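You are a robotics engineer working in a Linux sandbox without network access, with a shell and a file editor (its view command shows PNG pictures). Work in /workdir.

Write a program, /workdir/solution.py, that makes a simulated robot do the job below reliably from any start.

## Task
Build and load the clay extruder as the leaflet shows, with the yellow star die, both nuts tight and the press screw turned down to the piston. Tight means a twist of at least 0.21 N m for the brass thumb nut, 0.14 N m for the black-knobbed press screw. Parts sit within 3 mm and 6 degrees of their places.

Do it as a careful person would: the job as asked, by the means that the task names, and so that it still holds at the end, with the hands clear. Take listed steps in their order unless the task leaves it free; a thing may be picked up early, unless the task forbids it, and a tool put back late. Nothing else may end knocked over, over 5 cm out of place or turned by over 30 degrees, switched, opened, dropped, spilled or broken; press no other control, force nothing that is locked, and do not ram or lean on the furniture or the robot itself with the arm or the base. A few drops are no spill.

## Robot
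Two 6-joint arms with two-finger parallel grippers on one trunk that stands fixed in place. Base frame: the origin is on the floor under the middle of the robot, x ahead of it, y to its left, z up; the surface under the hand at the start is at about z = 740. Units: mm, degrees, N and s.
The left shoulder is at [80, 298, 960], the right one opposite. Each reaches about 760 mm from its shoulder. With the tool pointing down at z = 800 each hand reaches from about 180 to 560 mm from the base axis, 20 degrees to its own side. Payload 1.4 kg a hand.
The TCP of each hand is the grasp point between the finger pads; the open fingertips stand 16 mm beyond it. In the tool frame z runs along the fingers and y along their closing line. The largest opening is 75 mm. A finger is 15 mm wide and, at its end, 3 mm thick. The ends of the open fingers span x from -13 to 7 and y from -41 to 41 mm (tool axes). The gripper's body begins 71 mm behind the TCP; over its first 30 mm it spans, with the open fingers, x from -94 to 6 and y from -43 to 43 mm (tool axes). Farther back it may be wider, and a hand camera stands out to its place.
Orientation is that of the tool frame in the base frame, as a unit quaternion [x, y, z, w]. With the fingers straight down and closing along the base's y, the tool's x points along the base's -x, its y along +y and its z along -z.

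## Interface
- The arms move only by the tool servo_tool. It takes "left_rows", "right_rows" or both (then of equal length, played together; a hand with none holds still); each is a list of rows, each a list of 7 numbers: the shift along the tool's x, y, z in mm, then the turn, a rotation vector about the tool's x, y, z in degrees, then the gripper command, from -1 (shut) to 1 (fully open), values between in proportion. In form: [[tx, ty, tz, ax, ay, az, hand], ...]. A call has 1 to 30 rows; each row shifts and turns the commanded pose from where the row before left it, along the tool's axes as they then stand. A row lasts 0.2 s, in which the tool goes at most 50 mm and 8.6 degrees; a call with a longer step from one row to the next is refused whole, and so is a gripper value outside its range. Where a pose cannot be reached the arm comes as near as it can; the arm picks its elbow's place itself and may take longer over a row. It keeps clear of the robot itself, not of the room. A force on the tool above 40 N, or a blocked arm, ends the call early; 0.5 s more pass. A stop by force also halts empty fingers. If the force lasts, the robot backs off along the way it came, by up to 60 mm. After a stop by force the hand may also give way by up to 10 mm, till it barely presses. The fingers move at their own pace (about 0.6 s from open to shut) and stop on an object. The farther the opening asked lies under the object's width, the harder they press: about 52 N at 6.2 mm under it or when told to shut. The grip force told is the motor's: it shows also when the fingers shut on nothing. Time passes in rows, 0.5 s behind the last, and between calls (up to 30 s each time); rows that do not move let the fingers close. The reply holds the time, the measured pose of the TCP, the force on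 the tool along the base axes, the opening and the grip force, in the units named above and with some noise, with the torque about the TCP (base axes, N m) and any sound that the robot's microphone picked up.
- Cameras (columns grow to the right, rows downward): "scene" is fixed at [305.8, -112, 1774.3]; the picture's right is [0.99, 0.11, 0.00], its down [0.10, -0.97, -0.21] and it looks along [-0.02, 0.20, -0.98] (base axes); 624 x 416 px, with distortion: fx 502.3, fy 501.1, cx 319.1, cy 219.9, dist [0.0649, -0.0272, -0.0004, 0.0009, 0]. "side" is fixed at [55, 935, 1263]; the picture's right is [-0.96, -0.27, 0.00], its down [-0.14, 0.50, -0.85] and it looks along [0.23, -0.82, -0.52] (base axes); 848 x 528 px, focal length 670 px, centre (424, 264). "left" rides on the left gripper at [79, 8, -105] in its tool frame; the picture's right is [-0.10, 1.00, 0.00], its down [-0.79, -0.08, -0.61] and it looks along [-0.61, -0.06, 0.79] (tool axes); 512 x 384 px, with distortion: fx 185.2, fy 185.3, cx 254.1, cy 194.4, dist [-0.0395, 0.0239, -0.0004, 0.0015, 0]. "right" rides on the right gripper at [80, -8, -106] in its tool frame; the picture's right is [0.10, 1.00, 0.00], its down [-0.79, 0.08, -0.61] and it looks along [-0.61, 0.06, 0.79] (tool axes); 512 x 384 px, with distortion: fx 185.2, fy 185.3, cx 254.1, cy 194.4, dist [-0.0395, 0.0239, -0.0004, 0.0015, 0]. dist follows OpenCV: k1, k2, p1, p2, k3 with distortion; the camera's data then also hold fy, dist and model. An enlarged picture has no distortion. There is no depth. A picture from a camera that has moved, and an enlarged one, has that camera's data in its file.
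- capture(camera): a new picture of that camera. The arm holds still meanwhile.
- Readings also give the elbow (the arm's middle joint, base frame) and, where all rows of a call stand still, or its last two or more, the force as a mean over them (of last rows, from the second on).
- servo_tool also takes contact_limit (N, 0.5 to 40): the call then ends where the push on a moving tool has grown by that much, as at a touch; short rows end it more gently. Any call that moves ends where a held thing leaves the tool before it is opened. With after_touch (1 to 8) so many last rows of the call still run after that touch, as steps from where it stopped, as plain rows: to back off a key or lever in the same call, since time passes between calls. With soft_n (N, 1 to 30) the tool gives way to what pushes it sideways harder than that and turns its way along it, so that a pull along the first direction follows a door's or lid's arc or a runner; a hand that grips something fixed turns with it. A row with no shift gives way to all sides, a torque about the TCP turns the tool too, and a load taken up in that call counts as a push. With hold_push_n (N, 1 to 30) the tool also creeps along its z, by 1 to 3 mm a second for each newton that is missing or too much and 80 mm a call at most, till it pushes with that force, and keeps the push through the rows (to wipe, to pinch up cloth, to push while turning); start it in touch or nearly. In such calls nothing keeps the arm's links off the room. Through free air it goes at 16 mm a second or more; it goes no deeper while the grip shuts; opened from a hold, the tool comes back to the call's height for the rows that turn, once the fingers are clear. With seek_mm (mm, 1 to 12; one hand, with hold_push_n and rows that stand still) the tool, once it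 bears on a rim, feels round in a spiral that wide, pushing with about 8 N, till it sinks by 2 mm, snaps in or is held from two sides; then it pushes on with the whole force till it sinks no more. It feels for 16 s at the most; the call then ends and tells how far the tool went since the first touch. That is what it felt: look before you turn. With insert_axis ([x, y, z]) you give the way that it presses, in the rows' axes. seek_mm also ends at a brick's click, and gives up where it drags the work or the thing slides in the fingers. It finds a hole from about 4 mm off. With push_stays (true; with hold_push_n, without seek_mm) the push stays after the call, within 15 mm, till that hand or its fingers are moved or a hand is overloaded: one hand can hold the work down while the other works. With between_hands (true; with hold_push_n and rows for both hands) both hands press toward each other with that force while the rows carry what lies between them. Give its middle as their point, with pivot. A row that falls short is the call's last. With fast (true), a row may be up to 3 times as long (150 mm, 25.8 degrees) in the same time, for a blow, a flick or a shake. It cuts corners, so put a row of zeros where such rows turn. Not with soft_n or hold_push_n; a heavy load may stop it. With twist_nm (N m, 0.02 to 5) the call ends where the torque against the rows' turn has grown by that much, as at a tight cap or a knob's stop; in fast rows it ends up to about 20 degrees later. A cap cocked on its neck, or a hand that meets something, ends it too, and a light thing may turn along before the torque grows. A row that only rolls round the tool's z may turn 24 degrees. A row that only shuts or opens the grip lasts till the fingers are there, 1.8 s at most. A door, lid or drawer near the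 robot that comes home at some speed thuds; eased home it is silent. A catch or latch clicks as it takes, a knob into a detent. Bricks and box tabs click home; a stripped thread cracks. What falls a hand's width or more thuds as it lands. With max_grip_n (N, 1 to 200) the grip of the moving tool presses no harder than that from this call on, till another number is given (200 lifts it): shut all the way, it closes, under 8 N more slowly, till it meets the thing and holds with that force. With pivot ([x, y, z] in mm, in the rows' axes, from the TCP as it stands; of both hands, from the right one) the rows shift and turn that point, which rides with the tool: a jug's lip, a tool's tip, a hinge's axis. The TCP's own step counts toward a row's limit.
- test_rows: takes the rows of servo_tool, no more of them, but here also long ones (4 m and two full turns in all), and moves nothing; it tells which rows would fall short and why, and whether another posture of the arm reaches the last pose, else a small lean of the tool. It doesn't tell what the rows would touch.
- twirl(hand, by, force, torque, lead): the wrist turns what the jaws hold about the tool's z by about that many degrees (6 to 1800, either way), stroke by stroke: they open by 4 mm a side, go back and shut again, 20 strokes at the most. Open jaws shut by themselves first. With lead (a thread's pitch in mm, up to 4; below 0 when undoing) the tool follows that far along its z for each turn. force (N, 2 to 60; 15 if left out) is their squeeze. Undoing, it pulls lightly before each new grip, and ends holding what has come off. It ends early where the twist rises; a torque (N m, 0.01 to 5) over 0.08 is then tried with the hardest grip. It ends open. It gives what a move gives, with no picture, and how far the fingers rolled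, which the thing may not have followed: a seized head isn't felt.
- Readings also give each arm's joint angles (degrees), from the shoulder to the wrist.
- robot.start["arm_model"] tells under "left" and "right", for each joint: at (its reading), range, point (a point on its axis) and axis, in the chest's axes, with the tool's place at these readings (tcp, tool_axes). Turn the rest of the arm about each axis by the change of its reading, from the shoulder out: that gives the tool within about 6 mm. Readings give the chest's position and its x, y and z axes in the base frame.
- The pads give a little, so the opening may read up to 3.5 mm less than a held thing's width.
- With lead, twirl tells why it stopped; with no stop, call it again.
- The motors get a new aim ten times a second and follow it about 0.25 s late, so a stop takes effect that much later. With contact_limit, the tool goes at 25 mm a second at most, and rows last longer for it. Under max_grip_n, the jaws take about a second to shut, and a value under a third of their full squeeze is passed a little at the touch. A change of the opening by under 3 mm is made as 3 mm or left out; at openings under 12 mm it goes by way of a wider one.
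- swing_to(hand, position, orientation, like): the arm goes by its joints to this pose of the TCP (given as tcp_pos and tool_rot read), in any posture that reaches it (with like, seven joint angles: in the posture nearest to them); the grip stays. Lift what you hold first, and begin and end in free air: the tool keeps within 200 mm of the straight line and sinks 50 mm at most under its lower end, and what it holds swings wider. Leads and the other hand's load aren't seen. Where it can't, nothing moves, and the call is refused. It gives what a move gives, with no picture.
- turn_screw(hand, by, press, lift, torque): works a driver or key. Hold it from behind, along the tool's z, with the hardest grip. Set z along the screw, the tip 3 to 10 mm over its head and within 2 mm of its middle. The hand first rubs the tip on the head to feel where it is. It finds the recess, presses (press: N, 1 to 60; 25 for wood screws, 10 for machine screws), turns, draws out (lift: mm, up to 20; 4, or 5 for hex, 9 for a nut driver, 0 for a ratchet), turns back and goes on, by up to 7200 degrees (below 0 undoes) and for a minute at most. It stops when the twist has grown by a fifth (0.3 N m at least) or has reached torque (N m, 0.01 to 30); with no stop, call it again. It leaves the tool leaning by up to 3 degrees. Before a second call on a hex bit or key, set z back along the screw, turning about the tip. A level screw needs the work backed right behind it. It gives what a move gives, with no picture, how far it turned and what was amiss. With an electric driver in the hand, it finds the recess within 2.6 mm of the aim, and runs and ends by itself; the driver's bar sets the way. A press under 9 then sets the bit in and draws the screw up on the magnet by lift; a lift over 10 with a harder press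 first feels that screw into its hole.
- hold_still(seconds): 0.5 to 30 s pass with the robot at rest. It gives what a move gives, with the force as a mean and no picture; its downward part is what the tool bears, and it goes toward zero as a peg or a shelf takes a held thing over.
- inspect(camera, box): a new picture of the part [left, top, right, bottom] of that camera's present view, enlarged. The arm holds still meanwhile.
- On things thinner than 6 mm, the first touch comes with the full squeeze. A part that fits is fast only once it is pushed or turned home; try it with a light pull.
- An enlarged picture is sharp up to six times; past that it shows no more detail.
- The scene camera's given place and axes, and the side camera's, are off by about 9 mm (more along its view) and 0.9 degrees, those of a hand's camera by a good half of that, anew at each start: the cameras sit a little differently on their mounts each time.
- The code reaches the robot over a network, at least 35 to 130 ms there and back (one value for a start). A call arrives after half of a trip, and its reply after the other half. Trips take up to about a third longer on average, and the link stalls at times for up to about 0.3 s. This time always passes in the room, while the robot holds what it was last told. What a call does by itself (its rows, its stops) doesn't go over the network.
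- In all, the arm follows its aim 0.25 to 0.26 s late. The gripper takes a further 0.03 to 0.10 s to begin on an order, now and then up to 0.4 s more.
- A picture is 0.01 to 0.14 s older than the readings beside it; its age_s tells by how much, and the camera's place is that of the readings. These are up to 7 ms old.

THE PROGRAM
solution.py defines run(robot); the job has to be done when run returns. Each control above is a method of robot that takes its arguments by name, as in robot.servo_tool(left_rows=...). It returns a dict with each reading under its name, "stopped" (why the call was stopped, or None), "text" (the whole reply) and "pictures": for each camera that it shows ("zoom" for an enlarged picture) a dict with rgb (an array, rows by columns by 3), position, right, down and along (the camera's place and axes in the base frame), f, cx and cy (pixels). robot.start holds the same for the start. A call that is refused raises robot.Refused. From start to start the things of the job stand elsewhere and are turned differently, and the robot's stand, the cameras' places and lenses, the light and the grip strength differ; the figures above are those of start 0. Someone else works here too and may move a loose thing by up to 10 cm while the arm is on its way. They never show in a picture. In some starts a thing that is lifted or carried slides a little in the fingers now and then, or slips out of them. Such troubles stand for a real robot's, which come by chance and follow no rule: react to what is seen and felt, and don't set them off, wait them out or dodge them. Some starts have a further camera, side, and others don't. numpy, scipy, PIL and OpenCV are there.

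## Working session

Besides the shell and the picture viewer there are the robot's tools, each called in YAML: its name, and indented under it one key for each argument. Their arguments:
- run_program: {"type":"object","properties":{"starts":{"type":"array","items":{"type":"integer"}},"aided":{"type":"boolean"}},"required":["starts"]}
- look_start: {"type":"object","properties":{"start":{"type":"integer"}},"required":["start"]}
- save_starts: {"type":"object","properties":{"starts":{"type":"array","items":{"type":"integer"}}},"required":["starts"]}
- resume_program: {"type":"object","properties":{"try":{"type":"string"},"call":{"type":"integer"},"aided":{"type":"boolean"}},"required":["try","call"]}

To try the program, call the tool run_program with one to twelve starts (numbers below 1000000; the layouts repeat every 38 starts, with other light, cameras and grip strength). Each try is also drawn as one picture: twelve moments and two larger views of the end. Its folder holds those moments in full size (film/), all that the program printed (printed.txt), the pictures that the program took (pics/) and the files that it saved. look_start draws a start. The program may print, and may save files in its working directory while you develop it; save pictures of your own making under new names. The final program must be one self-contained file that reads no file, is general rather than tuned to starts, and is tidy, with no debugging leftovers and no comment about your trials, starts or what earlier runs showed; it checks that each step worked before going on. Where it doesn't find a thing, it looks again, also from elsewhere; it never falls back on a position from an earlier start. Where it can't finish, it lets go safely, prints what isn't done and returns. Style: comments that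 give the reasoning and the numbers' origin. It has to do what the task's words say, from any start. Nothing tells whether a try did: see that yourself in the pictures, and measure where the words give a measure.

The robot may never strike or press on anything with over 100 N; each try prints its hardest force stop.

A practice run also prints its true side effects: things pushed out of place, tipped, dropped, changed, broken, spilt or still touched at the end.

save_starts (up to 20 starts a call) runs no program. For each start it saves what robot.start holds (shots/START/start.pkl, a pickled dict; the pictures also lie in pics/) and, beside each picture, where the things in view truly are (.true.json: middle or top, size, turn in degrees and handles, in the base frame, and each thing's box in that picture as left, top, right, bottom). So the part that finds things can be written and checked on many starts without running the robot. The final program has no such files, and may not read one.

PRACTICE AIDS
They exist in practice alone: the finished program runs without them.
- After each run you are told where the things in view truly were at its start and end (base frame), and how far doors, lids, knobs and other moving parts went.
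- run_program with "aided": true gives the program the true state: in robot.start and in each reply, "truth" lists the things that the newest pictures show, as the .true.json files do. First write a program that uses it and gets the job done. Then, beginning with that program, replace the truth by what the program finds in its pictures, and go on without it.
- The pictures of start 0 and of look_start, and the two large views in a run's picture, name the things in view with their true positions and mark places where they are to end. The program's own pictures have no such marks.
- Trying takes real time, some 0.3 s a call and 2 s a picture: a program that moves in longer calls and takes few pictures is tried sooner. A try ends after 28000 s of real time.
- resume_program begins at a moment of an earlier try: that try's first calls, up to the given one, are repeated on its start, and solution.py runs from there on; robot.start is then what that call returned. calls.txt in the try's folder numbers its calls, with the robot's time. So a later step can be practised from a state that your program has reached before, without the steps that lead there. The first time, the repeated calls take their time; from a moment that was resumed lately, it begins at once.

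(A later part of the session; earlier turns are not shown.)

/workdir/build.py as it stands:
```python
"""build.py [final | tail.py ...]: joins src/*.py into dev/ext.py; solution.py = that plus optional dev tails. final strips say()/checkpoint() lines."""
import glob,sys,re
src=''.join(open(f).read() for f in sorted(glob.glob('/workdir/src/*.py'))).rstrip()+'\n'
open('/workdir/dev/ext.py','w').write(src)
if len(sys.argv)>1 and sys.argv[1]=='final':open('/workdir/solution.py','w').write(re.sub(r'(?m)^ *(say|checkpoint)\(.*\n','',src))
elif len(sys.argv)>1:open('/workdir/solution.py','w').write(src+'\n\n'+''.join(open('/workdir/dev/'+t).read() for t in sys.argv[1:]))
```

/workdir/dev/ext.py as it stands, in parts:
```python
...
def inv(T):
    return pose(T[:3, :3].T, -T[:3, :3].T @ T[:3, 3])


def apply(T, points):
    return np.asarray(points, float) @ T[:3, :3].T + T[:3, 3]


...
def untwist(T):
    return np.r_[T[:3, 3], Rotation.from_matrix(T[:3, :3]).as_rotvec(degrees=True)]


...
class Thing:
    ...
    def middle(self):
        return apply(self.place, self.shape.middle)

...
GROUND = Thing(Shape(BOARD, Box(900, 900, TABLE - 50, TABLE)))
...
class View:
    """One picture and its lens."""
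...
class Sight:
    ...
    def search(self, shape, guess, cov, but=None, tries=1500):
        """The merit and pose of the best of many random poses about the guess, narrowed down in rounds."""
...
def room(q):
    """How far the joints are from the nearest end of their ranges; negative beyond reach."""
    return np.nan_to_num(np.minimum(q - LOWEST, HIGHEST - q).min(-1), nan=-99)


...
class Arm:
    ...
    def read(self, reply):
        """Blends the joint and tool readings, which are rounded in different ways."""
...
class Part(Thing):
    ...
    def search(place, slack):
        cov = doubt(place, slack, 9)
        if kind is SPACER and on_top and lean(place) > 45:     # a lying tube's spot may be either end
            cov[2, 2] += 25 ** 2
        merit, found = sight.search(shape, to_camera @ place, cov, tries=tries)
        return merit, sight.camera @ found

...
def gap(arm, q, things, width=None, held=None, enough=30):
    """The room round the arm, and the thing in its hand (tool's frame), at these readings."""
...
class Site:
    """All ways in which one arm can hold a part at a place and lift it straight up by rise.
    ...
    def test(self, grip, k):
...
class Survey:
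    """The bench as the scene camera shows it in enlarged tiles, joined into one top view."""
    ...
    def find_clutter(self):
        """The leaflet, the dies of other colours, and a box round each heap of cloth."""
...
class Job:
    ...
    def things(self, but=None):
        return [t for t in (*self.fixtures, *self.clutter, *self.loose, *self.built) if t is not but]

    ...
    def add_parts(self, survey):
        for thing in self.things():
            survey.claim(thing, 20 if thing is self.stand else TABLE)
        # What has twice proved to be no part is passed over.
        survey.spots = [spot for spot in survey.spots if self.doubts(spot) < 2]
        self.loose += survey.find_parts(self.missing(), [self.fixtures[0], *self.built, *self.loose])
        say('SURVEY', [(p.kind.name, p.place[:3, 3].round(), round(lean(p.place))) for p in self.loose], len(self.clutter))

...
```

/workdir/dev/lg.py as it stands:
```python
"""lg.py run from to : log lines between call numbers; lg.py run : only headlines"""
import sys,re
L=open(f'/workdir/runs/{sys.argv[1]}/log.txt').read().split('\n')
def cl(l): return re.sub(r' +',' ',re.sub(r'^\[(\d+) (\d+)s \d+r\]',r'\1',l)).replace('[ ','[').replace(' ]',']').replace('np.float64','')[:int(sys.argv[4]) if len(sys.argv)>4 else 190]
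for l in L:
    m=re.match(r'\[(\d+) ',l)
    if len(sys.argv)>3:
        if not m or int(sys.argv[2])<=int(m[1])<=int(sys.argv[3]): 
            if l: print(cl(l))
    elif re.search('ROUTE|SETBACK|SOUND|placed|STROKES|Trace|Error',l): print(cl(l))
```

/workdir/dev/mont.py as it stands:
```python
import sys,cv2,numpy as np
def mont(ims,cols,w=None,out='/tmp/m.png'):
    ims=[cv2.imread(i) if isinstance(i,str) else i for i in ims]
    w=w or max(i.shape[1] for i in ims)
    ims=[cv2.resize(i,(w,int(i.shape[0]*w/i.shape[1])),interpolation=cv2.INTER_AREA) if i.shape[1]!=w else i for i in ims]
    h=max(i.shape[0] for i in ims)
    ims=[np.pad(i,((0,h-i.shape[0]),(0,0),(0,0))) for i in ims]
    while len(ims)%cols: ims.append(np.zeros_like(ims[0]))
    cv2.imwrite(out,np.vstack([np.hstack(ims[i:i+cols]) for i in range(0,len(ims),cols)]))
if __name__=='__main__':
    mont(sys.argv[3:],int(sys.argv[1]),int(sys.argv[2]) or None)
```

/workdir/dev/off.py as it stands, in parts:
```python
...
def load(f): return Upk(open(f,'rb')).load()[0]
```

```bash
cd /workdir && for s in 7 9 11; do grep -m1 SURVEY runs/029_start$s/log.txt | grep -o "('press screw[^)]*)[^)]*)"; grep SURVEY runs/029_start$s/log.txt | tail -1 | grep -o "('press screw[^)]*)[^)]*)"; done; ls shots | tr '\n' ' '; python3 - <<'E'
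import json,glob
for s in (7,9,11):
    f=glob.glob(f'/workdir/shots/{s}/pics/*scene*.true.json')
    d=json.load(open(f[0]))
    L=d if isinstance(d,list) else d.get('things',d)
    for t in L:
        if 'screw' in json.dumps(t) or 'stand' in t.get('name',''): print(s,json.dumps(t)[:250])
E
cd runs/029_start7/fits; python3 /workdir/dev/mont.py 3 520 0754_193_screw.jpg 0768_210_screw.jpg 0780_214_screw.jpg 0782_215_other.jpg ../../029_start11/fits/0708_203_screw.jpg ../../029_start11/fits/0726_222_screw.jpg
```

```text
('press screw', array([  92., -177.,    5.]), 74)
('press screw', array([ 125., -178.,   -7.]), 74)
('press screw', array([  85., -167.,    5.]), 75)
('press screw', array([ 102., -136.,   12.]), 90)
('press screw', array([69., 32.,  4.]), 75)
('press screw', array([96., -7.,  6.]), 86)
0 1 10 11 12 13 14 15 16 17 18 19 2 3 4 5 6 7 8 9 7 {"name": "black-knobbed press screw", "centre": [631.0, -141.0, 767.0], "size": [44.0, 44.0, 72.0], "yaw": 92.0, "tilt": 74, "foot_top_z": [736.0, 798.0], "box": [358, 103, 391, 126]}
9 {"name": "black-knobbed press screw", "centre": [529.0, -80.0, 767.0], "size": [44.0, 44.0, 72.0], "yaw": 106.0, "tilt": 74, "foot_top_z": [736.0, 798.0], "box": [418, 217, 452, 242]}
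9 {"name": "red extruder stand", "centre": [433.0, 120.0, 827.0], "size": [170.0, 96.0, 151.0], "yaw": -90.0, "tilt": 0, "foot_top_z": [752.0, 903.0], "box": [264, 193, 343, 268]}
11 {"name": "black-knobbed press screw", "centre": [572.0, 129.0, 767.0], "size": [44.0, 44.0, 72.0], "yaw": -122.0, "tilt": 74, "foot_top_z": [736.0, 798.0], "box": [314, 117, 340, 156]}
11 {"name": "red extruder stand", "centre": [483.0, 70.0, 827.0], "size": [170.0, 96.0, 151.0], "yaw": -90.0, "tilt": 0, "foot_top_z": [752.0, 903.0], "box": [279, 145, 380, 222]}
```

View /tmp/m.png

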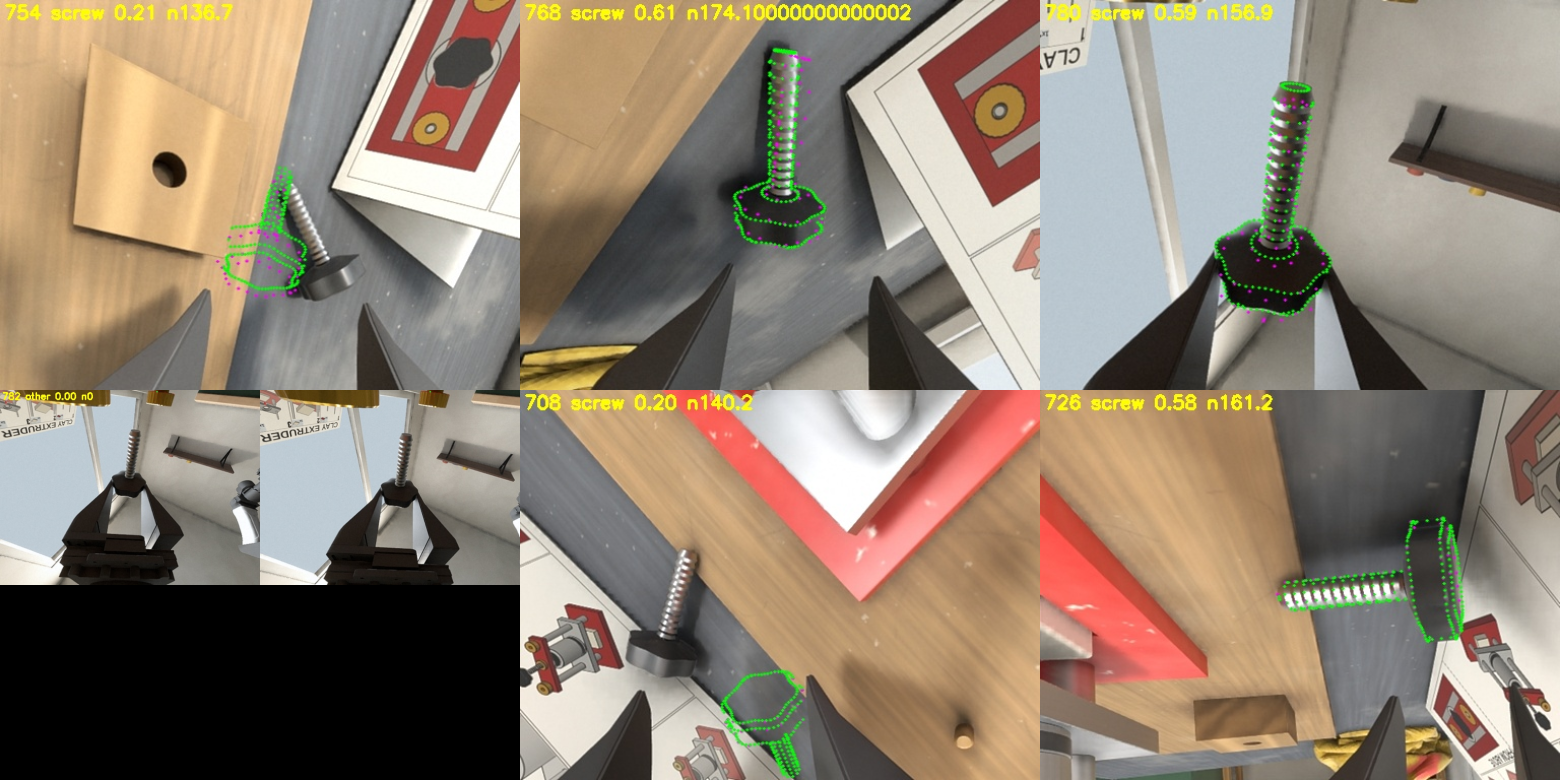

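```bash
cd /workdir/runs && ls 029_start11 029_start11/film | tr '\n' ' ' | cut -c1-900; python3 - <<'E'
import cv2,glob,numpy as np
rows=[]
for s,(x,y) in ((7,(375,115)),(9,(435,228)),(11,(327,135))):
    fs=sorted(glob.glob(f'/workdir/runs/029_start{s}/film/*'))
    print(s,[ (f.split('/')[-1],cv2.imread(f).shape) for f in fs[:2]])
E
```

```text
029_start11: calls.txt ck_111.pkl ck_151.pkl ck_193.pkl ck_236.pkl ck_271.pkl ck_307.pkl ck_343.pkl ck_374.pkl ck_401.pkl ck_526.pkl ck_551.pkl ck_63.pkl ck_681.pkl ck_705.pkl film film.png fits log.txt pics printed.txt solution.py sv_14.pkl sv_724.pkl sv_751.pkl sv_779.pkl sv_804.pkl sv_836.pkl sv_863.pkl sv_892.pkl sv_924.pkl  029_start11/film: 00_0s.png 01_63s.png 02_102s.png 03_162s.png 04_252s.png 05_350s.png 06_539s.png 07_711s.png 08_878s.png 09_1089s.png 10_1277s.png 11_1519s.png 
7 [('00_0s.png', (400, 640, 3)), ('01_51s.png', (400, 640, 3))]
9 [('00_0s.png', (400, 640, 3)), ('01_62s.png', (400, 640, 3))]
11 [('00_0s.png', (400, 640, 3)), ('01_63s.png', (400, 640, 3))]
```

```bash
cd /workdir/runs && grep -n "" 029_start11/calls.txt | sed -n '1,3p;700,708p' | cut -c1-150; ls 029_start11/pics | wc -l; ls 029_start11/pics | head -8; python3 /workdir/dev/mont.py 4 400 029_start11/film/0[0-9]*.png 029_start11/film/1*.png
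```

```text
1:1 3.7 s servo_tool
2:2 8.0 s servo_tool
3:3 8.1 s inspect
700:700 1181.6 s servo_tool
701:701 1182.4 s servo_tool
702:702 1183.2 s servo_tool
703:703 1184.2 s servo_tool
704:704 1185.2 s servo_tool
705:705 1187.2 s servo_tool
706:706 1192.9 s servo_tool
707:707 1198.0 s servo_tool
708:708 1198.1 s inspect
532
000_left.json
000_left.png
000_right.json
000_right.png
000_scene.json
000_scene.png
000_side.json
000_side.png
```

View /tmp/m.png

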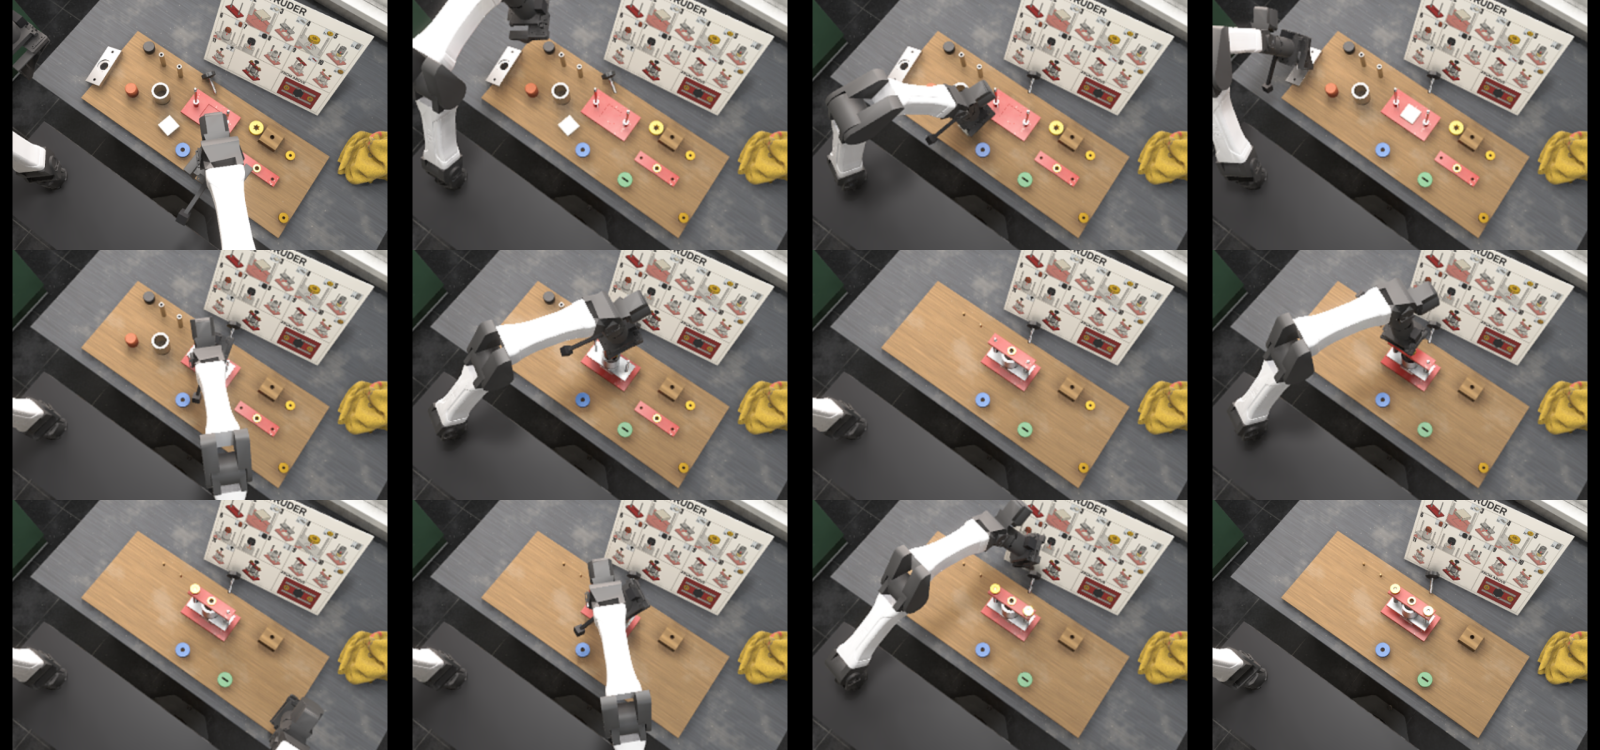

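```bash
cd /workdir/runs && sed -n '36,72p' 029_start11/calls.txt | tr '\n' ';' | cut -c1-1200; ls 029_start11/pics/*.png | sed -n '20,56p' | xargs -n1 basename | tr '\n' ' '; ls 029_start11/fits/*bench.jpg | xargs -n1 basename | tr '\n' ' '
```

```text
36 51.7 s servo_tool;37 51.8 s inspect;38 51.9 s inspect;39 56.9 s servo_tool;40 62.8 s servo_tool;41 62.9 s inspect;42 63.0 s inspect;43 67.2 s servo_tool;44 67.3 s inspect;45 67.4 s inspect;46 70.1 s servo_tool;47 70.2 s inspect;48 70.3 s inspect;49 76.6 s servo_tool;50 76.7 s inspect;51 76.8 s inspect;52 79.6 s servo_tool;53 79.7 s inspect;54 79.8 s inspect;55 82.5 s servo_tool;56 82.6 s inspect;57 82.7 s inspect;58 85.3 s servo_tool;59 85.4 s inspect;60 85.5 s inspect;61 88.4 s servo_tool;62 88.5 s inspect;63 88.6 s inspect;64 92.0 s servo_tool;65 92.1 s inspect;66 97.2 s servo_tool;67 98.4 s servo_tool;68 99.6 s servo_tool;69 100.8 s servo_tool;70 102.3 s servo_tool;71 103.9 s servo_tool;72 105.3 s servo_tool;
022_zoom.png 025_zoom.png 026_zoom.png 029_zoom.png 030_zoom.png 032_zoom.png 033_zoom.png 036_zoom.png 037_zoom.png 039_zoom.png 040_zoom.png 043_zoom.png 044_zoom.png 049_zoom.png 050_zoom.png 052_zoom.png 053_zoom.png 056_zoom.png 057_zoom.png 060_zoom.png 061_zoom.png 063_zoom.png 064_zoom.png 067_zoom.png 068_zoom.png 070_zoom.png 071_zoom.png 074_zoom.png 075_zoom.png 077_zoom.png 090_zoom.png 091_zoom.png 092_zoom.png 106_zoom.png 107_zoom.png 108_zoom.png 125_zoom.png 0003_1_bench.jpg 0003_2_bench.jpg 0017_4_bench.jpg 0020_5_bench.jpg 0023_6_bench.jpg 0026_7_bench.jpg 0029_8_bench.jpg 0032_9_bench.jpg 0035_10_bench.jpg 0038_11_bench.jpg 0042_12_bench.jpg 0045_13_bench.jpg 0048_14_bench.jpg 0051_15_bench.jpg 0054_16_bench.jpg 0057_17_bench.jpg 0060_18_bench.jpg 0063_19_bench.jpg 
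```

```bash
cd /workdir/runs/029_start11/fits && python3 /workdir/dev/mont.py 2 800 0042_12_bench.jpg 0045_13_bench.jpg 0048_14_bench.jpg 0051_15_bench.jpg 0054_16_bench.jpg 0057_17_bench.jpg 0060_18_bench.jpg 0063_19_bench.jpg
```

```text
(no output)
```

View /tmp/m.png

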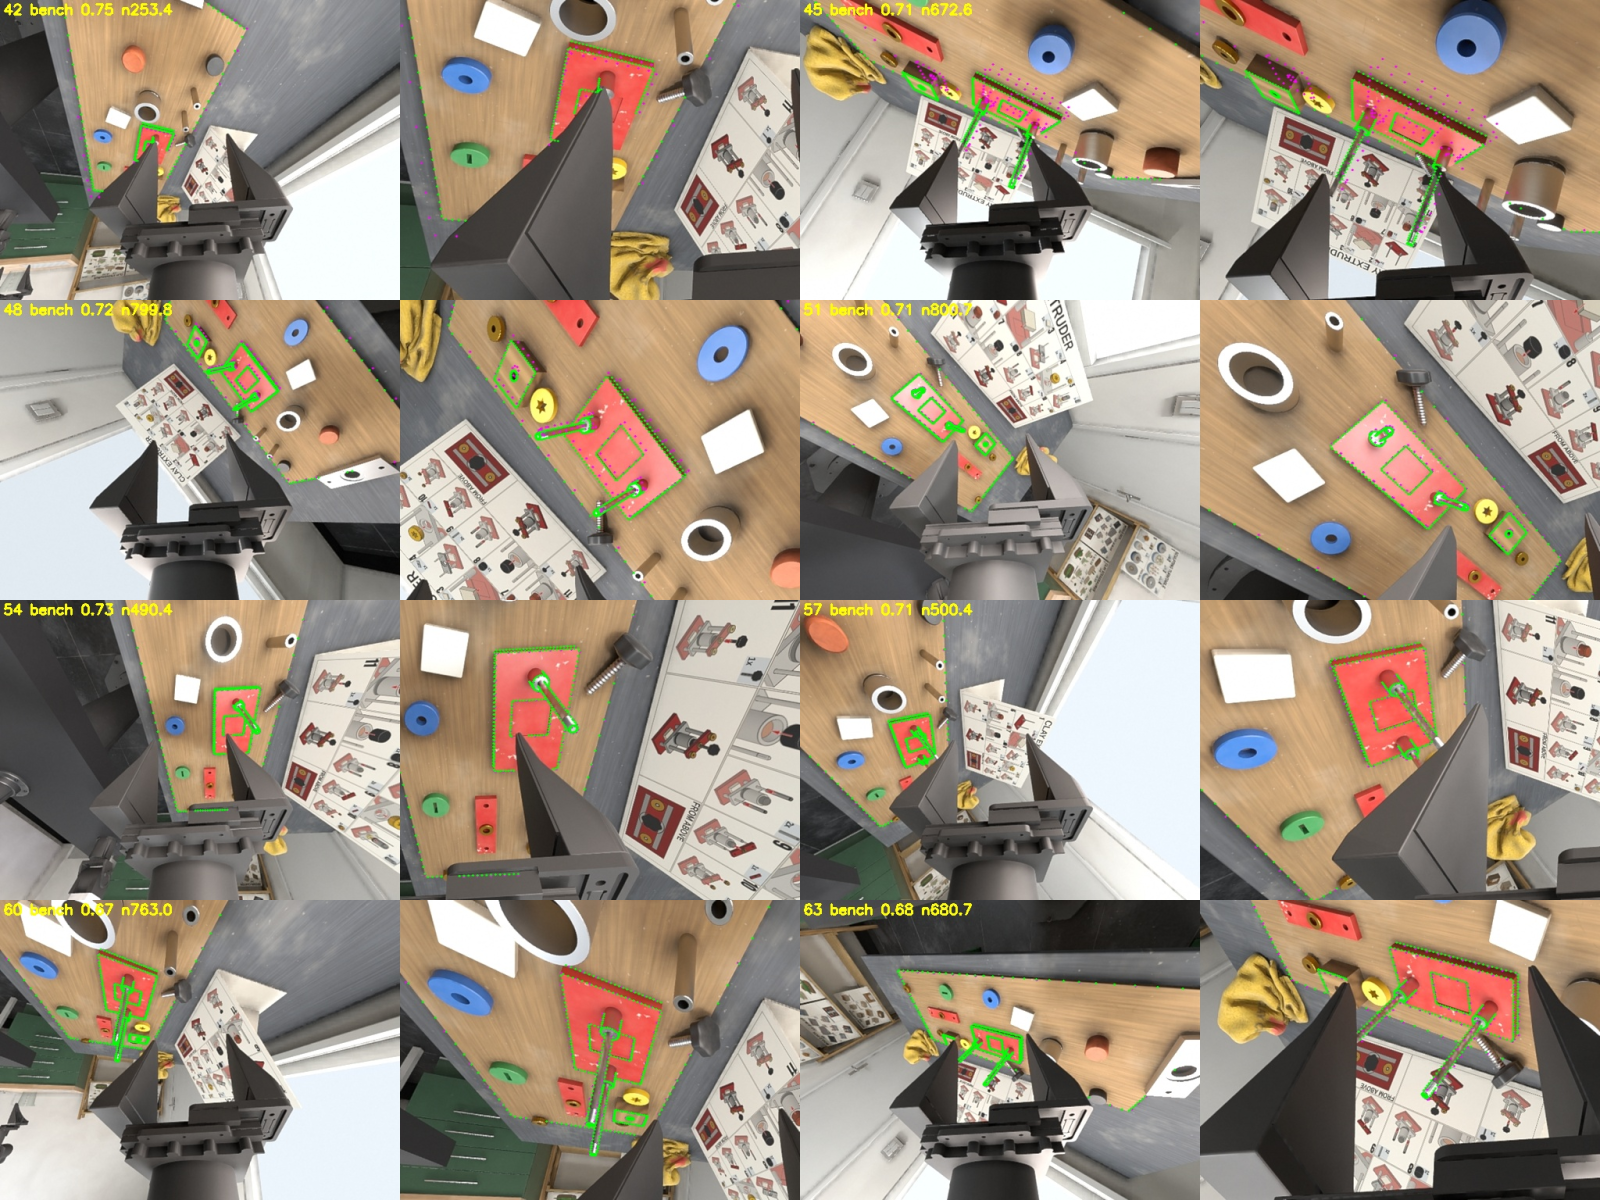

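```bash
cd /workdir && python3 dev/lg.py 029_start14 63 142 170 | cut -c1-170; python3 dev/lg.py 029_start16 63 80 170; cat dev/off.py
```

```text
63 cam miss [0.29 -0.83 0.01 -0.09 -0.07 -0.02]
63 CHECKPOINT prepared
63 ROUTE white tile left 4.92 50 [-3.83 0. 21.42 0. -22.5 0.] [-3.83 0. 31.42] True
65 measure white tile 0.67 84.0 [0.24 -1.11 1.15] 0.27
65 askew 0.67 84.0 [-0.25 -0.68 1.8] 0.46
67 settled 1 [0.3 0.07 1.49 0.01 -0.24 -0.11]
73 settled 4 [-0.42 -0.21 -1.24 -0.06 -0.26 0.08]
74 gripped 50 48.8 [0.74 -0.37 1.04 -0.08 -0.26 -0.05]
79 hand 48.8 0.3 0.31 [0.26 -0.04 -0.15 0.06 -0.74 -0.21] foot [-0.03 -0.08 -0.09]
81 stand 0.69 546.2 [-0.25 1.34 0.11 -0.04 0.1 0.08]
81 seat [-0.25 1.34 0.11 -0.04 0.1 0.08] off [0. 0.]
83 settled 2 [-1.77 -0.64 -1.26 -0.27 0.4 0.09]
90 hand 48.8 0.46 0.48 [0.17 0.06 -0.2 -0.06 -0.94 -0.38] foot [-0.17 0.13 -0.03]
92 stand 0.64 354.2 [0.99 1.5 1.77 0.03 -0.03 0.11]
92 seat [0.99 1.5 1.77 0.03 -0.03 0.11] off [0. 0.]
94 settled 2 [-0.69 0.04 -2.28 -0.32 0.02 -0.04]
95 press [-4.5 0. -5.] [0 0 0] foot [-3.41 0.97 -0.96] turn [-0.19 0.32 -0.12] [-3.2 1.5 2.8]
96 press [2.5 -0.58 -1.] [0.6 0. -2.5] foot [0.63 0.79 -0.79] turn [-0.43 -0.42 -0.12] [-4.2 0.9 3.6]
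97 press [2.5 -0.48 -1.] [0.75 0. -2.5] foot [0.7 0.48 -0.72] turn [-0.45 -0.33 -0.1] [-0.3 -0.8 4.7]
98 press [2.5 -0.29 -1.] [1.25 0. -2.5] foot [0.37 0.9 -0.91] turn [-0.49 -0.43 -0.17] [-3.3 1.1 3.2]
99 press [2.5 -0.54 -1.] [1.75 0. -2.5] foot [0.07 0.85 -1.16] turn [-0.46 -0.51 -0.16] [-5.4 2.9 2.2]
100 press [-3.12 0.82 -1.] [-1.71 0. -2.5] foot [-2.73 1.6 -0.63] turn [-0.4 -0.12 0.39] [1.9 -1.5 1.6]
101 press [3.75 0.37 -1.] [1.36 0. -2.5] foot [0.47 0.8 -0.61] turn [-0.54 -0.69 0.05] [-5.8 2.6 2.6]
102 press [3.75 0.85 -1.] [1.51 0. -2.5] foot [0.24 1.03 -0.38] turn [-0.53 -0.89 0.07] [-3.7 0.1 1.3]
103 press [3.75 0.72 -1.] [2.01 0. -2.5] foot [0.4 1.07 -0.44] turn [-0.46 -0.67 -0.15] [-0.2 -0.2 4.3]
104 press [3.75 0.69 -1.] [2.51 0. -2.5] foot [-0.02 1.38 -0.9] turn [-0.44 -0.8 -0.2] [-4.9 1.1 3.4]
105 press [-4. -2.16 -1.] [-2.2 0. -2.5] foot [-4.96 -0. -0.05] turn [-0.32 -0.39 0.03] [4.2 -1.5 2.9]
106 press [4. -1.33 -1.] [1.68 0. -2.5] foot [0.53 -0.63 -0.73] turn [-0.48 -0.71 0.12] [-3.6 1.4 3.4]
107 press [4. -0.95 -1.] [1.83 0. -2.5] foot [0.27 0.73 -0.83] turn [-0.53 -0.82 -0.07] [-4.8 2.2 1.3]
108 press [4. -1.77 -1.] [2.33 0. -2.5] foot [0. -0.46 -0.81] turn [-0.48 -0.84 0.01] [-5.1 1.1 3.2]
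109 press [4. -1.06 -1.] [2.83 0. -2.5] foot [0.07 -0.61 -0.49] turn [-0.62 -0.76 0.13] [0.2 -0.6 3.4]
110 press [-4. 3.03 -1.] [-2.2 0. -2.5] foot [-4.49 1.49 -0.11] turn [-0.2 -0.39 0.58] [5.2 -3.8 3.1]
111 press [4. 1.77 -1.] [1.68 0. -2.5] foot [7.41 1.61 -0.83] turn [0.28 0.58 0.14] [-3.6 1.3 1.8]
112 press [-4. -3.63 -1.] [-1.34 0. -2.5] foot [1.03 0.54 -0.55] turn [-0.09 0.64 -0.42] [3.6 -0.8 3.1]
113 press [-4. -2.99 -1.] [-1.49 0. -2.5] foot [-2.12 -0.19 -0.74] turn [-0.17 0.22 -0.22] [0.5 0.8 1.8]
114 press [4. -2.56 -1.] [1.22 0. -2.5] foot [0.65 -1.13 -0.61] turn [-0.52 -0.83 -0.21] [-1.7 0.8 3.1]
115 press [4. -1.99 -1.] [1.37 0. -2.5] foot [0.57 -1.18 -0.4] turn [-0.63 -0.77 -0.14] [2.6 -0.9 3.9]
116 press [4. -1.96 -1.] [1.87 0. -2.5] foot [0.22 -0.05 -1.01] turn [-0.62 -0.89 -0.25] [-2.2 0.8 3.]
117 press [4. -2.64 -1.] [2.37 0. -2.5] foot [0.09 0.64 -1.] turn [-0.55 -0.93 -0.28] [-1.6 1.1 2.4]
118 press [-4. -0.38 -1.] [-2.12 0. -2.5] foot [-5.03 0.04 -0.25] turn [-0.39 -0.37 -0.05] [4.6 -1.3 2.1]
119 lower 10.0 [0. 0.] [-0.11 -0.67 10.83] [-5.9 2.4 1.7]
124 stand 0.67 313.2 [0.27 1.52 0.32 0.13 0.31 0.19]
124 placed white tile 52.8 0.66 168.0 [-0.38 1.63 1.44 2.67 -0.57 0.09]
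124 SETBACK the white tile does not sit right
142 SURVEY [('white tile', array([-0., 3., 12.]), 3), ('die holder', array([-137., 267., 0.]), 0), ('yoke', array([-60., -215., 0.]), 1), ('barrel', array([-40., 165., -0
142 ROUTE yellow star die left 0.04 46 [-1.31 0. 22.59 0. -7.5 0.] [-161.26 90.34 22.59] False
63 cam miss [0.81 -0.01 0.19 0.08 0.1 0.03]
63 CHECKPOINT prepared
63 ROUTE white tile left 4.73 50 [-2.59 0. 21.3 0. -15. 0.] [-2.59 0. 31.3] True
65 measure white tile 0.71 84.0 [1.04 -0.93 1.18] 0.52
66 settled 0 [0.3 0.1 0.79 -0. 0.05 -0.08]
68 settled 0 [1.21 -0.35 -0.51 -0.01 -0.26 -0.24]
69 gripped 50 49.0 [-0.99 -0.51 0.77 0.11 -0.25 0.22]
74 hand 49.0 0.27 0.35 [4.87 0.28 -2.21 -0.18 -8.55 -0.26] foot [1.58 0.35 -2.17]
76 stand 0.73 555.2 [0.4 0.47 0.33 -0.09 0. 0.05]
76 seat [0.4 0.47 0.33 -0.09 0. 0.05] off [0. 0.]
76 SETBACK a pose is out of reach
76 SETBACK a pose is out of reach
78 hand 49.0 0.35 0.48 [-4. -0.01 -1.25 0.11 8.54 0.07] foot [-1.09 -0.05 -1.99]
import sys;sys.path.insert(0,'/workdir/dev');sys.path.insert(0,'/workdir')
exec(open('/workdir/dev/ext.py').read());exec(open('/workdir/dev/t_common.py').read());NAMES = {'tile': TILE, 'holder': HOLDER, 'star': DIE, 'barrel': BARREL, 'slug': SLUG, 'piston': PISTON, 'spacer': SPACER, 'yoke': YOKE, 'nut': NUT, 'screw': SCREW}
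from mont import mont
def load(f): return Upk(open(f,'rb')).load()[0]
```

```bash
cd /workdir && python3 dev/lg.py 029_start14 142 330 140 | grep -E "ROUTE|hand|gripped" | head -24; cd runs/029_start14/fits; ls | awk -F_ '$1>=79 && $1<=124' | grep jpg | tr '\n' ' '; python3 /workdir/dev/mont.py 3 520 $(ls 0079*jpg | head -1) $(ls 0090*jpg | head -1) $(ls 0124*tile.jpg | tail -1) $(ls 0092*jpg | tail -1) $(ls ../../029_start16/fits/0074*jpg)
```

```text
142 ROUTE yellow star die left 0.04 46 [-1.31 0. 22.59 0. -7.5 0.] [-161.26 90.34 22.59] False
151 gripped 46 44.5 [-1.04 0.28 0.47 0. -0.51 0.03]
156 hand 44.5 0.5 0.5 [0.3 0.22 0. -0.03 0.28 0.] foot [0.41 0.23 -0.]
163 ROUTE barrel left 0.03 55 [-1.31 0. 51.39 0. -7.5 0.] [-121.13 -89.35 51.39] False
169 gripped 55 54.3 [0.69 0.71 0.12 -0.18 -0.03 0.15]
174 hand 54.3 0.69 0.69 [-0.94 0.05 -0.13 -0.17 -0.34 0.03] foot [-1.24 0.2 -0.1]
181 ROUTE barrel left 0.03 55 [-1.31 0. 51.39 0. -7.5 0.] [-11.31 150. 51.39] False
189 gripped 55 54.3 [-1.14 -0.59 -0.44 -0.12 -0.06 0.11]
194 hand 54.3 0.64 0.64 [-0.74 0.04 0.02 -0.08 0.25 0.01] foot [-0.52 0.12 0.]
201 ROUTE barrel left 0.03 55 [-1.31 0. 51.39 0. -7.5 0.] [-81.31 150. 51.39] False
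207 gripped 55 54.3 [0. -0.21 0.28 0.37 -0.23 0.12]
212 hand 54.3 0.62 0.62 [-0.52 -0.1 -0.27 -0.15 0.37 0.03] foot [-0.19 0.03 -0.3]
219 ROUTE spacer left 0.28 15.6 [-3.83 0. 64.92 0. -22.5 0.] [-123.31 -28.09 64.92] False
226 gripped 15.6 15.0 [-0.08 -0.09 0.28 -0.03 0.03 0.1]
231 hand 15.0 0.72 0.75 [-4.86 -0.17 0.98 -0.19 0.53 0.1] foot [-4.29 0.08 0.78]
238 ROUTE spacer left 0.0 15.6 [-0. 0. 63.7 0. -0. 0.] [-80. 270. 63.7] False
245 gripped 15.6 15.0 [0.24 -0.11 0.79 0.07 0.38 -0.05]
250 hand 15.0 0.64 0.64 [-1.26 0.08 -0.03 -0.25 0.57 0.] foot [-0.62 0.36 -0.04]
257 ROUTE barrel left 0.03 55 [-1.31 0. 51.39 0. -7.5 0.] [-11.31 150. 51.39] False
264 gripped 55 54.3 [-1.05 0.28 0.21 -0.03 -0.3 -0.13]
269 hand 54.3 0.64 0.64 [-1.79 -0.03 -0.17 -0.04 0.21 0.01] foot [-1.61 0.01 -0.18]
292 ROUTE barrel left 0.03 55 [-1.31 0. 51.39 0. -7.5 0.] [-81.31 150. 51.39] False
299 gripped 55 54.3 [-1.36 -1.21 0.01 -0.1 -0.15 0.01]
304 hand 54.3 0.61 0.62 [-0.62 -0.05 -0.11 -0.18 -0.01 0.03] foot [-0.62 0.11 -0.11]
0079_33_tile.jpg 0079_34_tile.jpg 0081_35_other.jpg 0090_36_tile.jpg 0090_37_tile.jpg 0092_38_other.jpg 0124_39_other.jpg 0124_40_tile.jpg 
```

View /tmp/m.png

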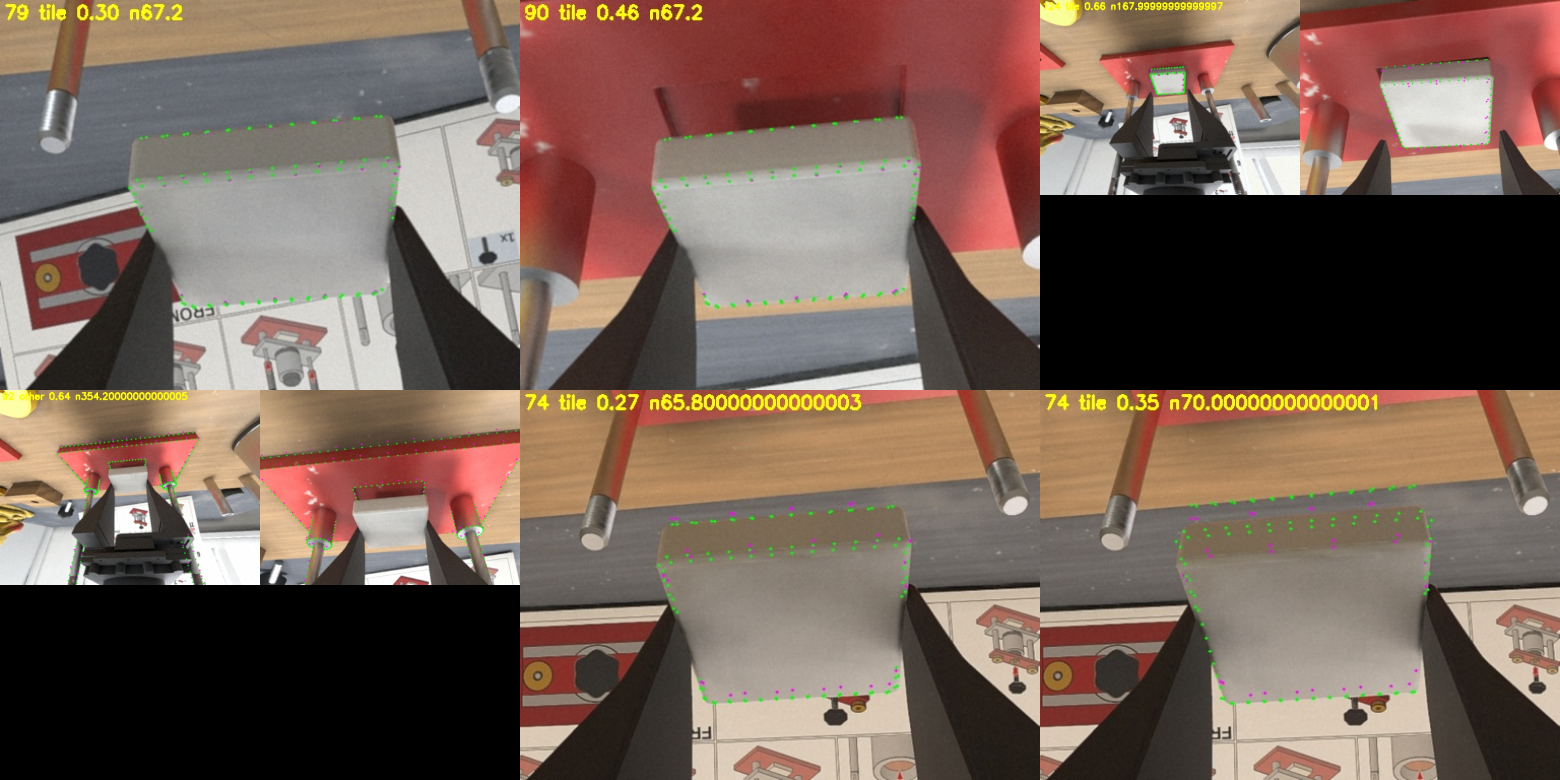

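```bash
cd /workdir && python3 - <<'E'
import glob,re
for f in sorted(glob.glob('runs/02[89]_start*/log.txt')):
    L=open(f).read().split('\n')
    n=0;low=None;st=None;row=[]
    for l in L:
        if 'ROUTE' in l: n=0
        if ' press [' in l: n+=1
        if ' lower ' in l: low=re.findall(r'\[([^\]]*)\]',l)[2]
        m=re.search(r'placed (white tile|yellow star die|barrel) [\d.]+ [\d.]+ [\d.]+ \[(.*)\]',l)
        if m:
            o=[float(x) for x in m[2].split()];lo=[float(x) for x in low.split()]
            row.append(f"{m[1].split()[-1]:6} n{n:2d} low {lo[0]:5.1f}{lo[1]:5.1f}{lo[2]:5.1f} got {o[0]:5.1f}{o[1]:5.1f}{o[2]:5.1f}")
    print(f[5:17],' | '.join(row[:3]))
E
```

```text
028_start0/l tile   n12 low   0.1 -1.0  9.4 got  -0.3  0.5 -0.4 | die    n 2 low  -0.7  0.1 51.0 got   0.3  0.1  0.5 | barrel n 1 low   0.0 -0.2 54.4 got   0.1 -0.2 -0.1
028_start1/l tile   n 4 low   0.7  0.5 10.2 got   0.2 -0.3 -0.1 | die    n 2 low  -0.2 -0.4 51.0 got   0.8  0.1  0.0 | barrel n 1 low   0.0 -0.1 53.6 got  -0.5  0.0 -0.1
028_start10/ tile   n 2 low  -0.0 -0.0  9.6 got  -0.2 -0.6  0.3 | die    n 2 low   0.8 -0.3 51.1 got   0.6  0.4  0.1 | barrel n 1 low  -0.3  0.4 53.4 got  -0.8  0.5 -0.3
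028_start11/ tile   n 4 low  -0.7 -0.3 11.1 got  -0.6 -0.0  0.3
028_start14/ tile   n 2 low   0.9 -0.3  9.4 got   0.1  0.3  0.2 | die    n 2 low   0.3  1.2 49.1 got  -0.6  0.7  0.2 | barrel n 1 low   0.1  0.7 53.2 got  -0.4  1.0 -0.4
028_start15/ tile   n 3 low   0.8 -0.5  9.8 got  -0.1  0.6  0.0 | die    n21 low  -0.4  0.9 51.7 got  -0.3  1.7  0.1 | barrel n 1 low  -0.1 -0.1 52.8 got  -0.7  0.9 -0.8
028_start16/ tile   n 2 low  -0.9 -0.1 10.7 got  -0.6  0.3  0.8 | die    n 2 low  -0.3  0.7 49.9 got  -0.8  0.3  0.2 | barrel n 1 low  -0.8 -0.5 52.9 got  -1.1  0.6 -0.5
028_start18/ tile   n 4 low   0.6  0.2 10.0 got  -0.1 -0.3  0.3 | die    n 4 low  -0.3  0.2 50.1 got  -0.3 -0.1  0.1 | barrel n 3 low   0.3  0.3 53.7 got  -0.5  1.1 -0.5
028_start2/l tile   n27 low  -1.4  0.2 11.8 got  -0.8 -0.1  0.5 | die    n 2 low   0.3 -0.3 50.6 got   0.1  0.2  0.2 | barrel n 2 low   0.1 -1.0 53.7 got  -0.5  0.2 -1.2
028_start3/l tile   n 3 low   0.3  0.2  9.3 got  -0.7  0.8  0.3
028_start5/l tile   n 5 low   0.3  0.3  9.9 got  -0.3  0.5 -0.0 | die    n 2 low   0.9 -0.1 49.9 got   0.1 -1.0  0.2 | barrel n 2 low  -0.4  0.4 53.3 got  -1.2 -0.3 -0.3
028_start7/l tile   n 2 low  -0.1  0.5 10.4 got  -0.5  0.3  0.2 | die    n 2 low   1.7  1.3 50.3 got   1.6  1.7 -0.1 | barrel n 1 low  -0.6  0.7 53.6 got  -1.0  1.3 -0.5
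029_start11/ tile   n 3 low  -0.5 -0.4  9.6 got  -0.5  0.4  0.0 | die    n 2 low  -0.3 -0.2 50.5 got  -0.4 -0.3  0.4 | barrel n 1 low  -1.0  0.2 52.7 got  -1.4  0.1  0.1
029_start12/ tile   n 7 low   0.4 -0.9  9.7 got  -0.3  0.3  0.2 | die    n 3 low   1.2 -0.9 50.5 got   1.4 -0.5  0.1 | barrel n 1 low  -0.8  0.6 53.6 got  -1.3  0.4 -0.6
029_start13/ tile   n 2 low   0.2  0.1  9.3 got  -0.5  0.4  0.0 | die    n 2 low  -0.9  0.3 49.8 got  -1.1 -0.2  0.9 | barrel n 2 low   0.5  0.8 52.8 got  -0.0 -0.1 -0.5
029_start14/ tile   n24 low  -0.1 -0.7 10.8 got  -0.4  1.6  1.4
029_start16/ tile   n22 low  -0.7  0.5 11.8 got  -0.6  0.3  1.0 | die    n 2 low   1.1  0.1 49.7 got   0.3 -0.1 -0.1 | barrel n 5 low  -2.0  0.6 55.1 got  -2.0 -1.7  0.2
029_start17/ 
029_start3/l tile   n 3 low   0.3 -0.4  9.9 got  -0.5 -0.4  0.6 | die    n26 low  -0.6 -0.7 51.0 got  -0.0  1.1  0.8 | barrel n 1 low  -0.6  0.7 52.9 got  -0.7  1.4 -0.7
029_start4/l tile   n 7 low  -0.2 -0.2 10.1 got  -0.8  0.1  0.0 | die    n 5 low  -0.3  0.7 48.3 got  -0.9  0.2  0.1 | barrel n 1 low   0.2 -0.6 53.0 got   0.3 -0.0 -0.7
029_start6/l tile   n 4 low   0.2 -0.4 10.7 got   0.1 -0.4  0.0 | die    n15 low  -0.4  0.0 50.6 got   1.4 -0.4  0.4 | barrel n 2 low   1.3 -1.3 53.4 got   0.1 -1.2 -0.1
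029_start7/l tile   n 3 low  -0.3 -0.4 10.2 got  -0.5 -0.1  0.5 | die    n 2 low   0.1 -0.1 50.6 got   0.2  0.4  0.2 | barrel n 1 low   2.0  0.6 54.6 got  -0.3 -0.4 -0.4
029_start8/l tile   n 3 low   0.3 -0.1 10.3 got  -0.5  0.5  0.4 | die    n 6 low  -0.4  0.7 51.1 got  -0.0  0.9  0.5 | barrel n 1 low  -0.9  0.2 52.9 got  -1.2  0.8 -0.6
029_start9/l tile   n 2 low   0.3  0.5 10.2 got  -0.5  0.7  0.3 | die    n 2 low  -1.9  0.3 51.0 got  -0.1  0.8  1.2 | barrel n 1 low   0.7  0.6 53.8 got   0.5  0.0 -0.2
```

```bash
cd /workdir && cat > /tmp/a.py <<'E'
from off import *
import time
job=load('runs/029_start7/ck_751.pkl')
print(untwist(job.base), [(type(t.shape.solids[0]).__name__, t.middle.round()) for t in job.clutter])
part=job.loose[0]
sv=pickle.load(open('runs/029_start7/sv_803.pkl','rb'))
def V(v):
    im=cv2.imdecode(v[0],1); w=View(dict(rgb=im,f=v[1],cx=v[2][0]+.5,cy=v[2][1]+.5)); return w
s=Survey([V(v) for v in sv['views']],sv['camera'],job.stand)
job.loose=[]; job.clutter=s.find_clutter(); job.add_parts(s)
part=job.loose[0]; print(part.place, apply(inv(job.base),part.middle))
for arm in job.arms:
    site=Site(arm,part.kind,part.place,45,job.things(part))
    print(arm.name,np.isfinite(site.costs).sum(), site.costs.min(), (room(site.low)>4).sum(), (room(site.high)>4).sum())
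    idx=np.argsort(site.costs.ravel())[:400]
    n=0
    for i in idx:
        g,k=np.unravel_index(i,site.costs.shape)
        if not np.isfinite(site.costs[g,k]): break
        c=site.costs[g,k]; site.test(g,k)
        if n<12 or np.isfinite(site.costs[g,k]) and n<60:
            print(g,k,part.kind.widths[g],round(c,1),round(site.costs[g,k],1),site.low[g,k].round(), [round(gap(arm,site.low[g,k],[t],site.widths[g]),1) for t in [GROUND]+job.things(part)[:5]]);n+=1
E
PYTHONPATH=dev python3 build.py t_common.py t_run.py; PYTHONPATH=dev python3 /tmp/a.py 2>&1 | cut -c1-190 | sed 's/np.float64//g' | head -60
```

```text
Traceback (most recent call last):
  File "/tmp/a.py", line 1, in <module>
    from off import *
  File "/workdir/dev/off.py", line 2, in <module>
    exec(open('/workdir/dev/ext.py').read());exec(open('/workdir/dev/t_common.py').read());NAMES = {'tile': TILE, 'holder': HOLDER, 'star': DIE, 'barrel': BARREL, 'slug': SLUG, 'piston': PIS
    ~~~~^^^^^^^^^^^^^^^^^^^^^^^^^^^^^^^^^^^^
  File "<string>", line 15, in <module>
ModuleNotFoundError: No module named 'cv2'
```

```bash
cd /workdir && echo $PYTHONPATH; sed -i '1s/.*/exec(open("\/workdir\/dev\/off.py").read())/' /tmp/a.py; python3 /tmp/a.py 2>&1 | cut -c1-190 | sed 's/np.float64//g' | head -60
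```

```text
[-533.17  -44.91 -752.      0.      0.      0.17] [('Box', array([ 184., -476.,   54.])), ('Cylinder', array([-144., -155.,    6.])), ('Cylinder', array([-144.,    6.,    6.])), ('Box', arra
 SURVEY [('press screw', array([ 125., -178.,   -7.]), 74)] 3
[[   0.4    -0.28    0.87  124.64]
 [   0.91    0.03   -0.4  -178.23]
 [   0.09    0.96    0.27   -7.18]
 [   0.      0.      0.      1.  ]] [ 688.83 -149.95  754.52]
left 0 inf 26 54
right 41 0.774379952083777 365 443
150 2 11.0 0.8 inf [ 14.  70. -30. -86.  -2. -43.] [(0.7), (-16.7), 30, 30, 30, (7.2)]
96 2 44.0 1.0 inf [ 14.  72. -31. -92.  -6. -43.] [(-5.4), (-35.1), 30, 30, 30, (-1.2)]
17 14 44.0 1.0 inf [ 13.  72. -32. -91.  -6. -43.] [(-4.9), (-34.9), 30, 30, 30, (-0.9)]
151 2 11.0 1.0 inf [ 15.  68. -23. -97.  -7. -44.] [(-11.3), (-21.7), 30, 30, 30, (8.0)]
113 2 11.0 1.0 inf [ 15.  68. -23. -97.  -7. -44.] [(-11.3), (-21.7), 30, 30, 30, (8.0)]
95 2 44.0 1.0 inf [ 13.  72. -33. -91.  -6. -43.] [(-4.6), (-34.6), 30, 30, 30, (-0.6)]
152 2 11.0 1.0 inf [ 15.  67. -20. -98.  -8. -44.] [(-13.2), (-15.0), 30, 30, 30, (6.8)]
115 2 11.0 1.0 inf [ 15.  67. -20. -98.  -8. -44.] [(-13.2), (-15.0), 30, 30, 30, (6.8)]
19 14 44.0 1.0 inf [ 13.  72. -33. -91.  -6. -43.] [(-4.1), (-34.1), 30, 30, 30, (-0.2)]
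115 1 11.0 1.1 inf [ 19.  72. -37. -78. -20. -41.] [(-5.1), (-7.3), 30, 30, 30, (7.5)]
152 1 11.0 1.1 inf [ 19.  72. -37. -78. -20. -41.] [(-5.1), (-7.3), 30, 30, 30, (7.5)]
149 3 11.0 1.1 inf [  9.  73. -30. -92.  18. -45.] [(-0.4), (-16.5), 30, 30, 30, (9.5)]
```

```bash
cd /workdir && cat dev/resume.txt; cat dev/t_x.py; for d in runs/03[0-4]*; do echo == $d; cut -c1-170 $d/log.txt | grep -v TEXT | tail -14; done
```

```text
/workdir/runs/029_start6/ck_466.pkl
def run(robot):
    job = restore(robot); arm = job.arms[0]; arm.read(robot.start); arm.command = arm.q + arm.lag[1] * (0, 1, 1, 0, 0, 0); arm.opening = 0
    g = YOKE.grips[np.argmin([norm(untwist(g @ DOWN) - (-25, 0, 18.75, 0, -30, 0)) for g in YOKE.grips])]
    arm.held = Part(YOKE, inv(g)); start = arm.tool
    def show(tag): print(tag, 'dz', round(arm.tool[2, 3] - start[2, 3], 1), round(norm((links(arm.q) - links(arm.command))[6, :3, 3])), 'trail', arm.trail.round(1))
    goal = arm.joints(shift(z=12) @ start); cmd = arm.lead(goal, goal - arm.q); c0 = arm.command.copy()
    try:
        for n in (20, 14, 10, 7, 4, 2):
            arm.send(np.linspace(c0, cmd, n + 1)[1:]); show(f'n{n}')
            arm.send(np.linspace(cmd, c0, 8)); show('back')
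    except Setback as e:
        print(e); show('stopped'); arm.send([arm.command] * 5); show('still')
== runs/030_start6
== runs/031_start6
== runs/032_start6
== runs/033_start6
== runs/034_start6cut: runs/030_start6/log.txt: No such file or directory
cut: runs/032_start6/log.txt: No such file or directory
cut: runs/034_start6/log.txt: No such file or directory
```

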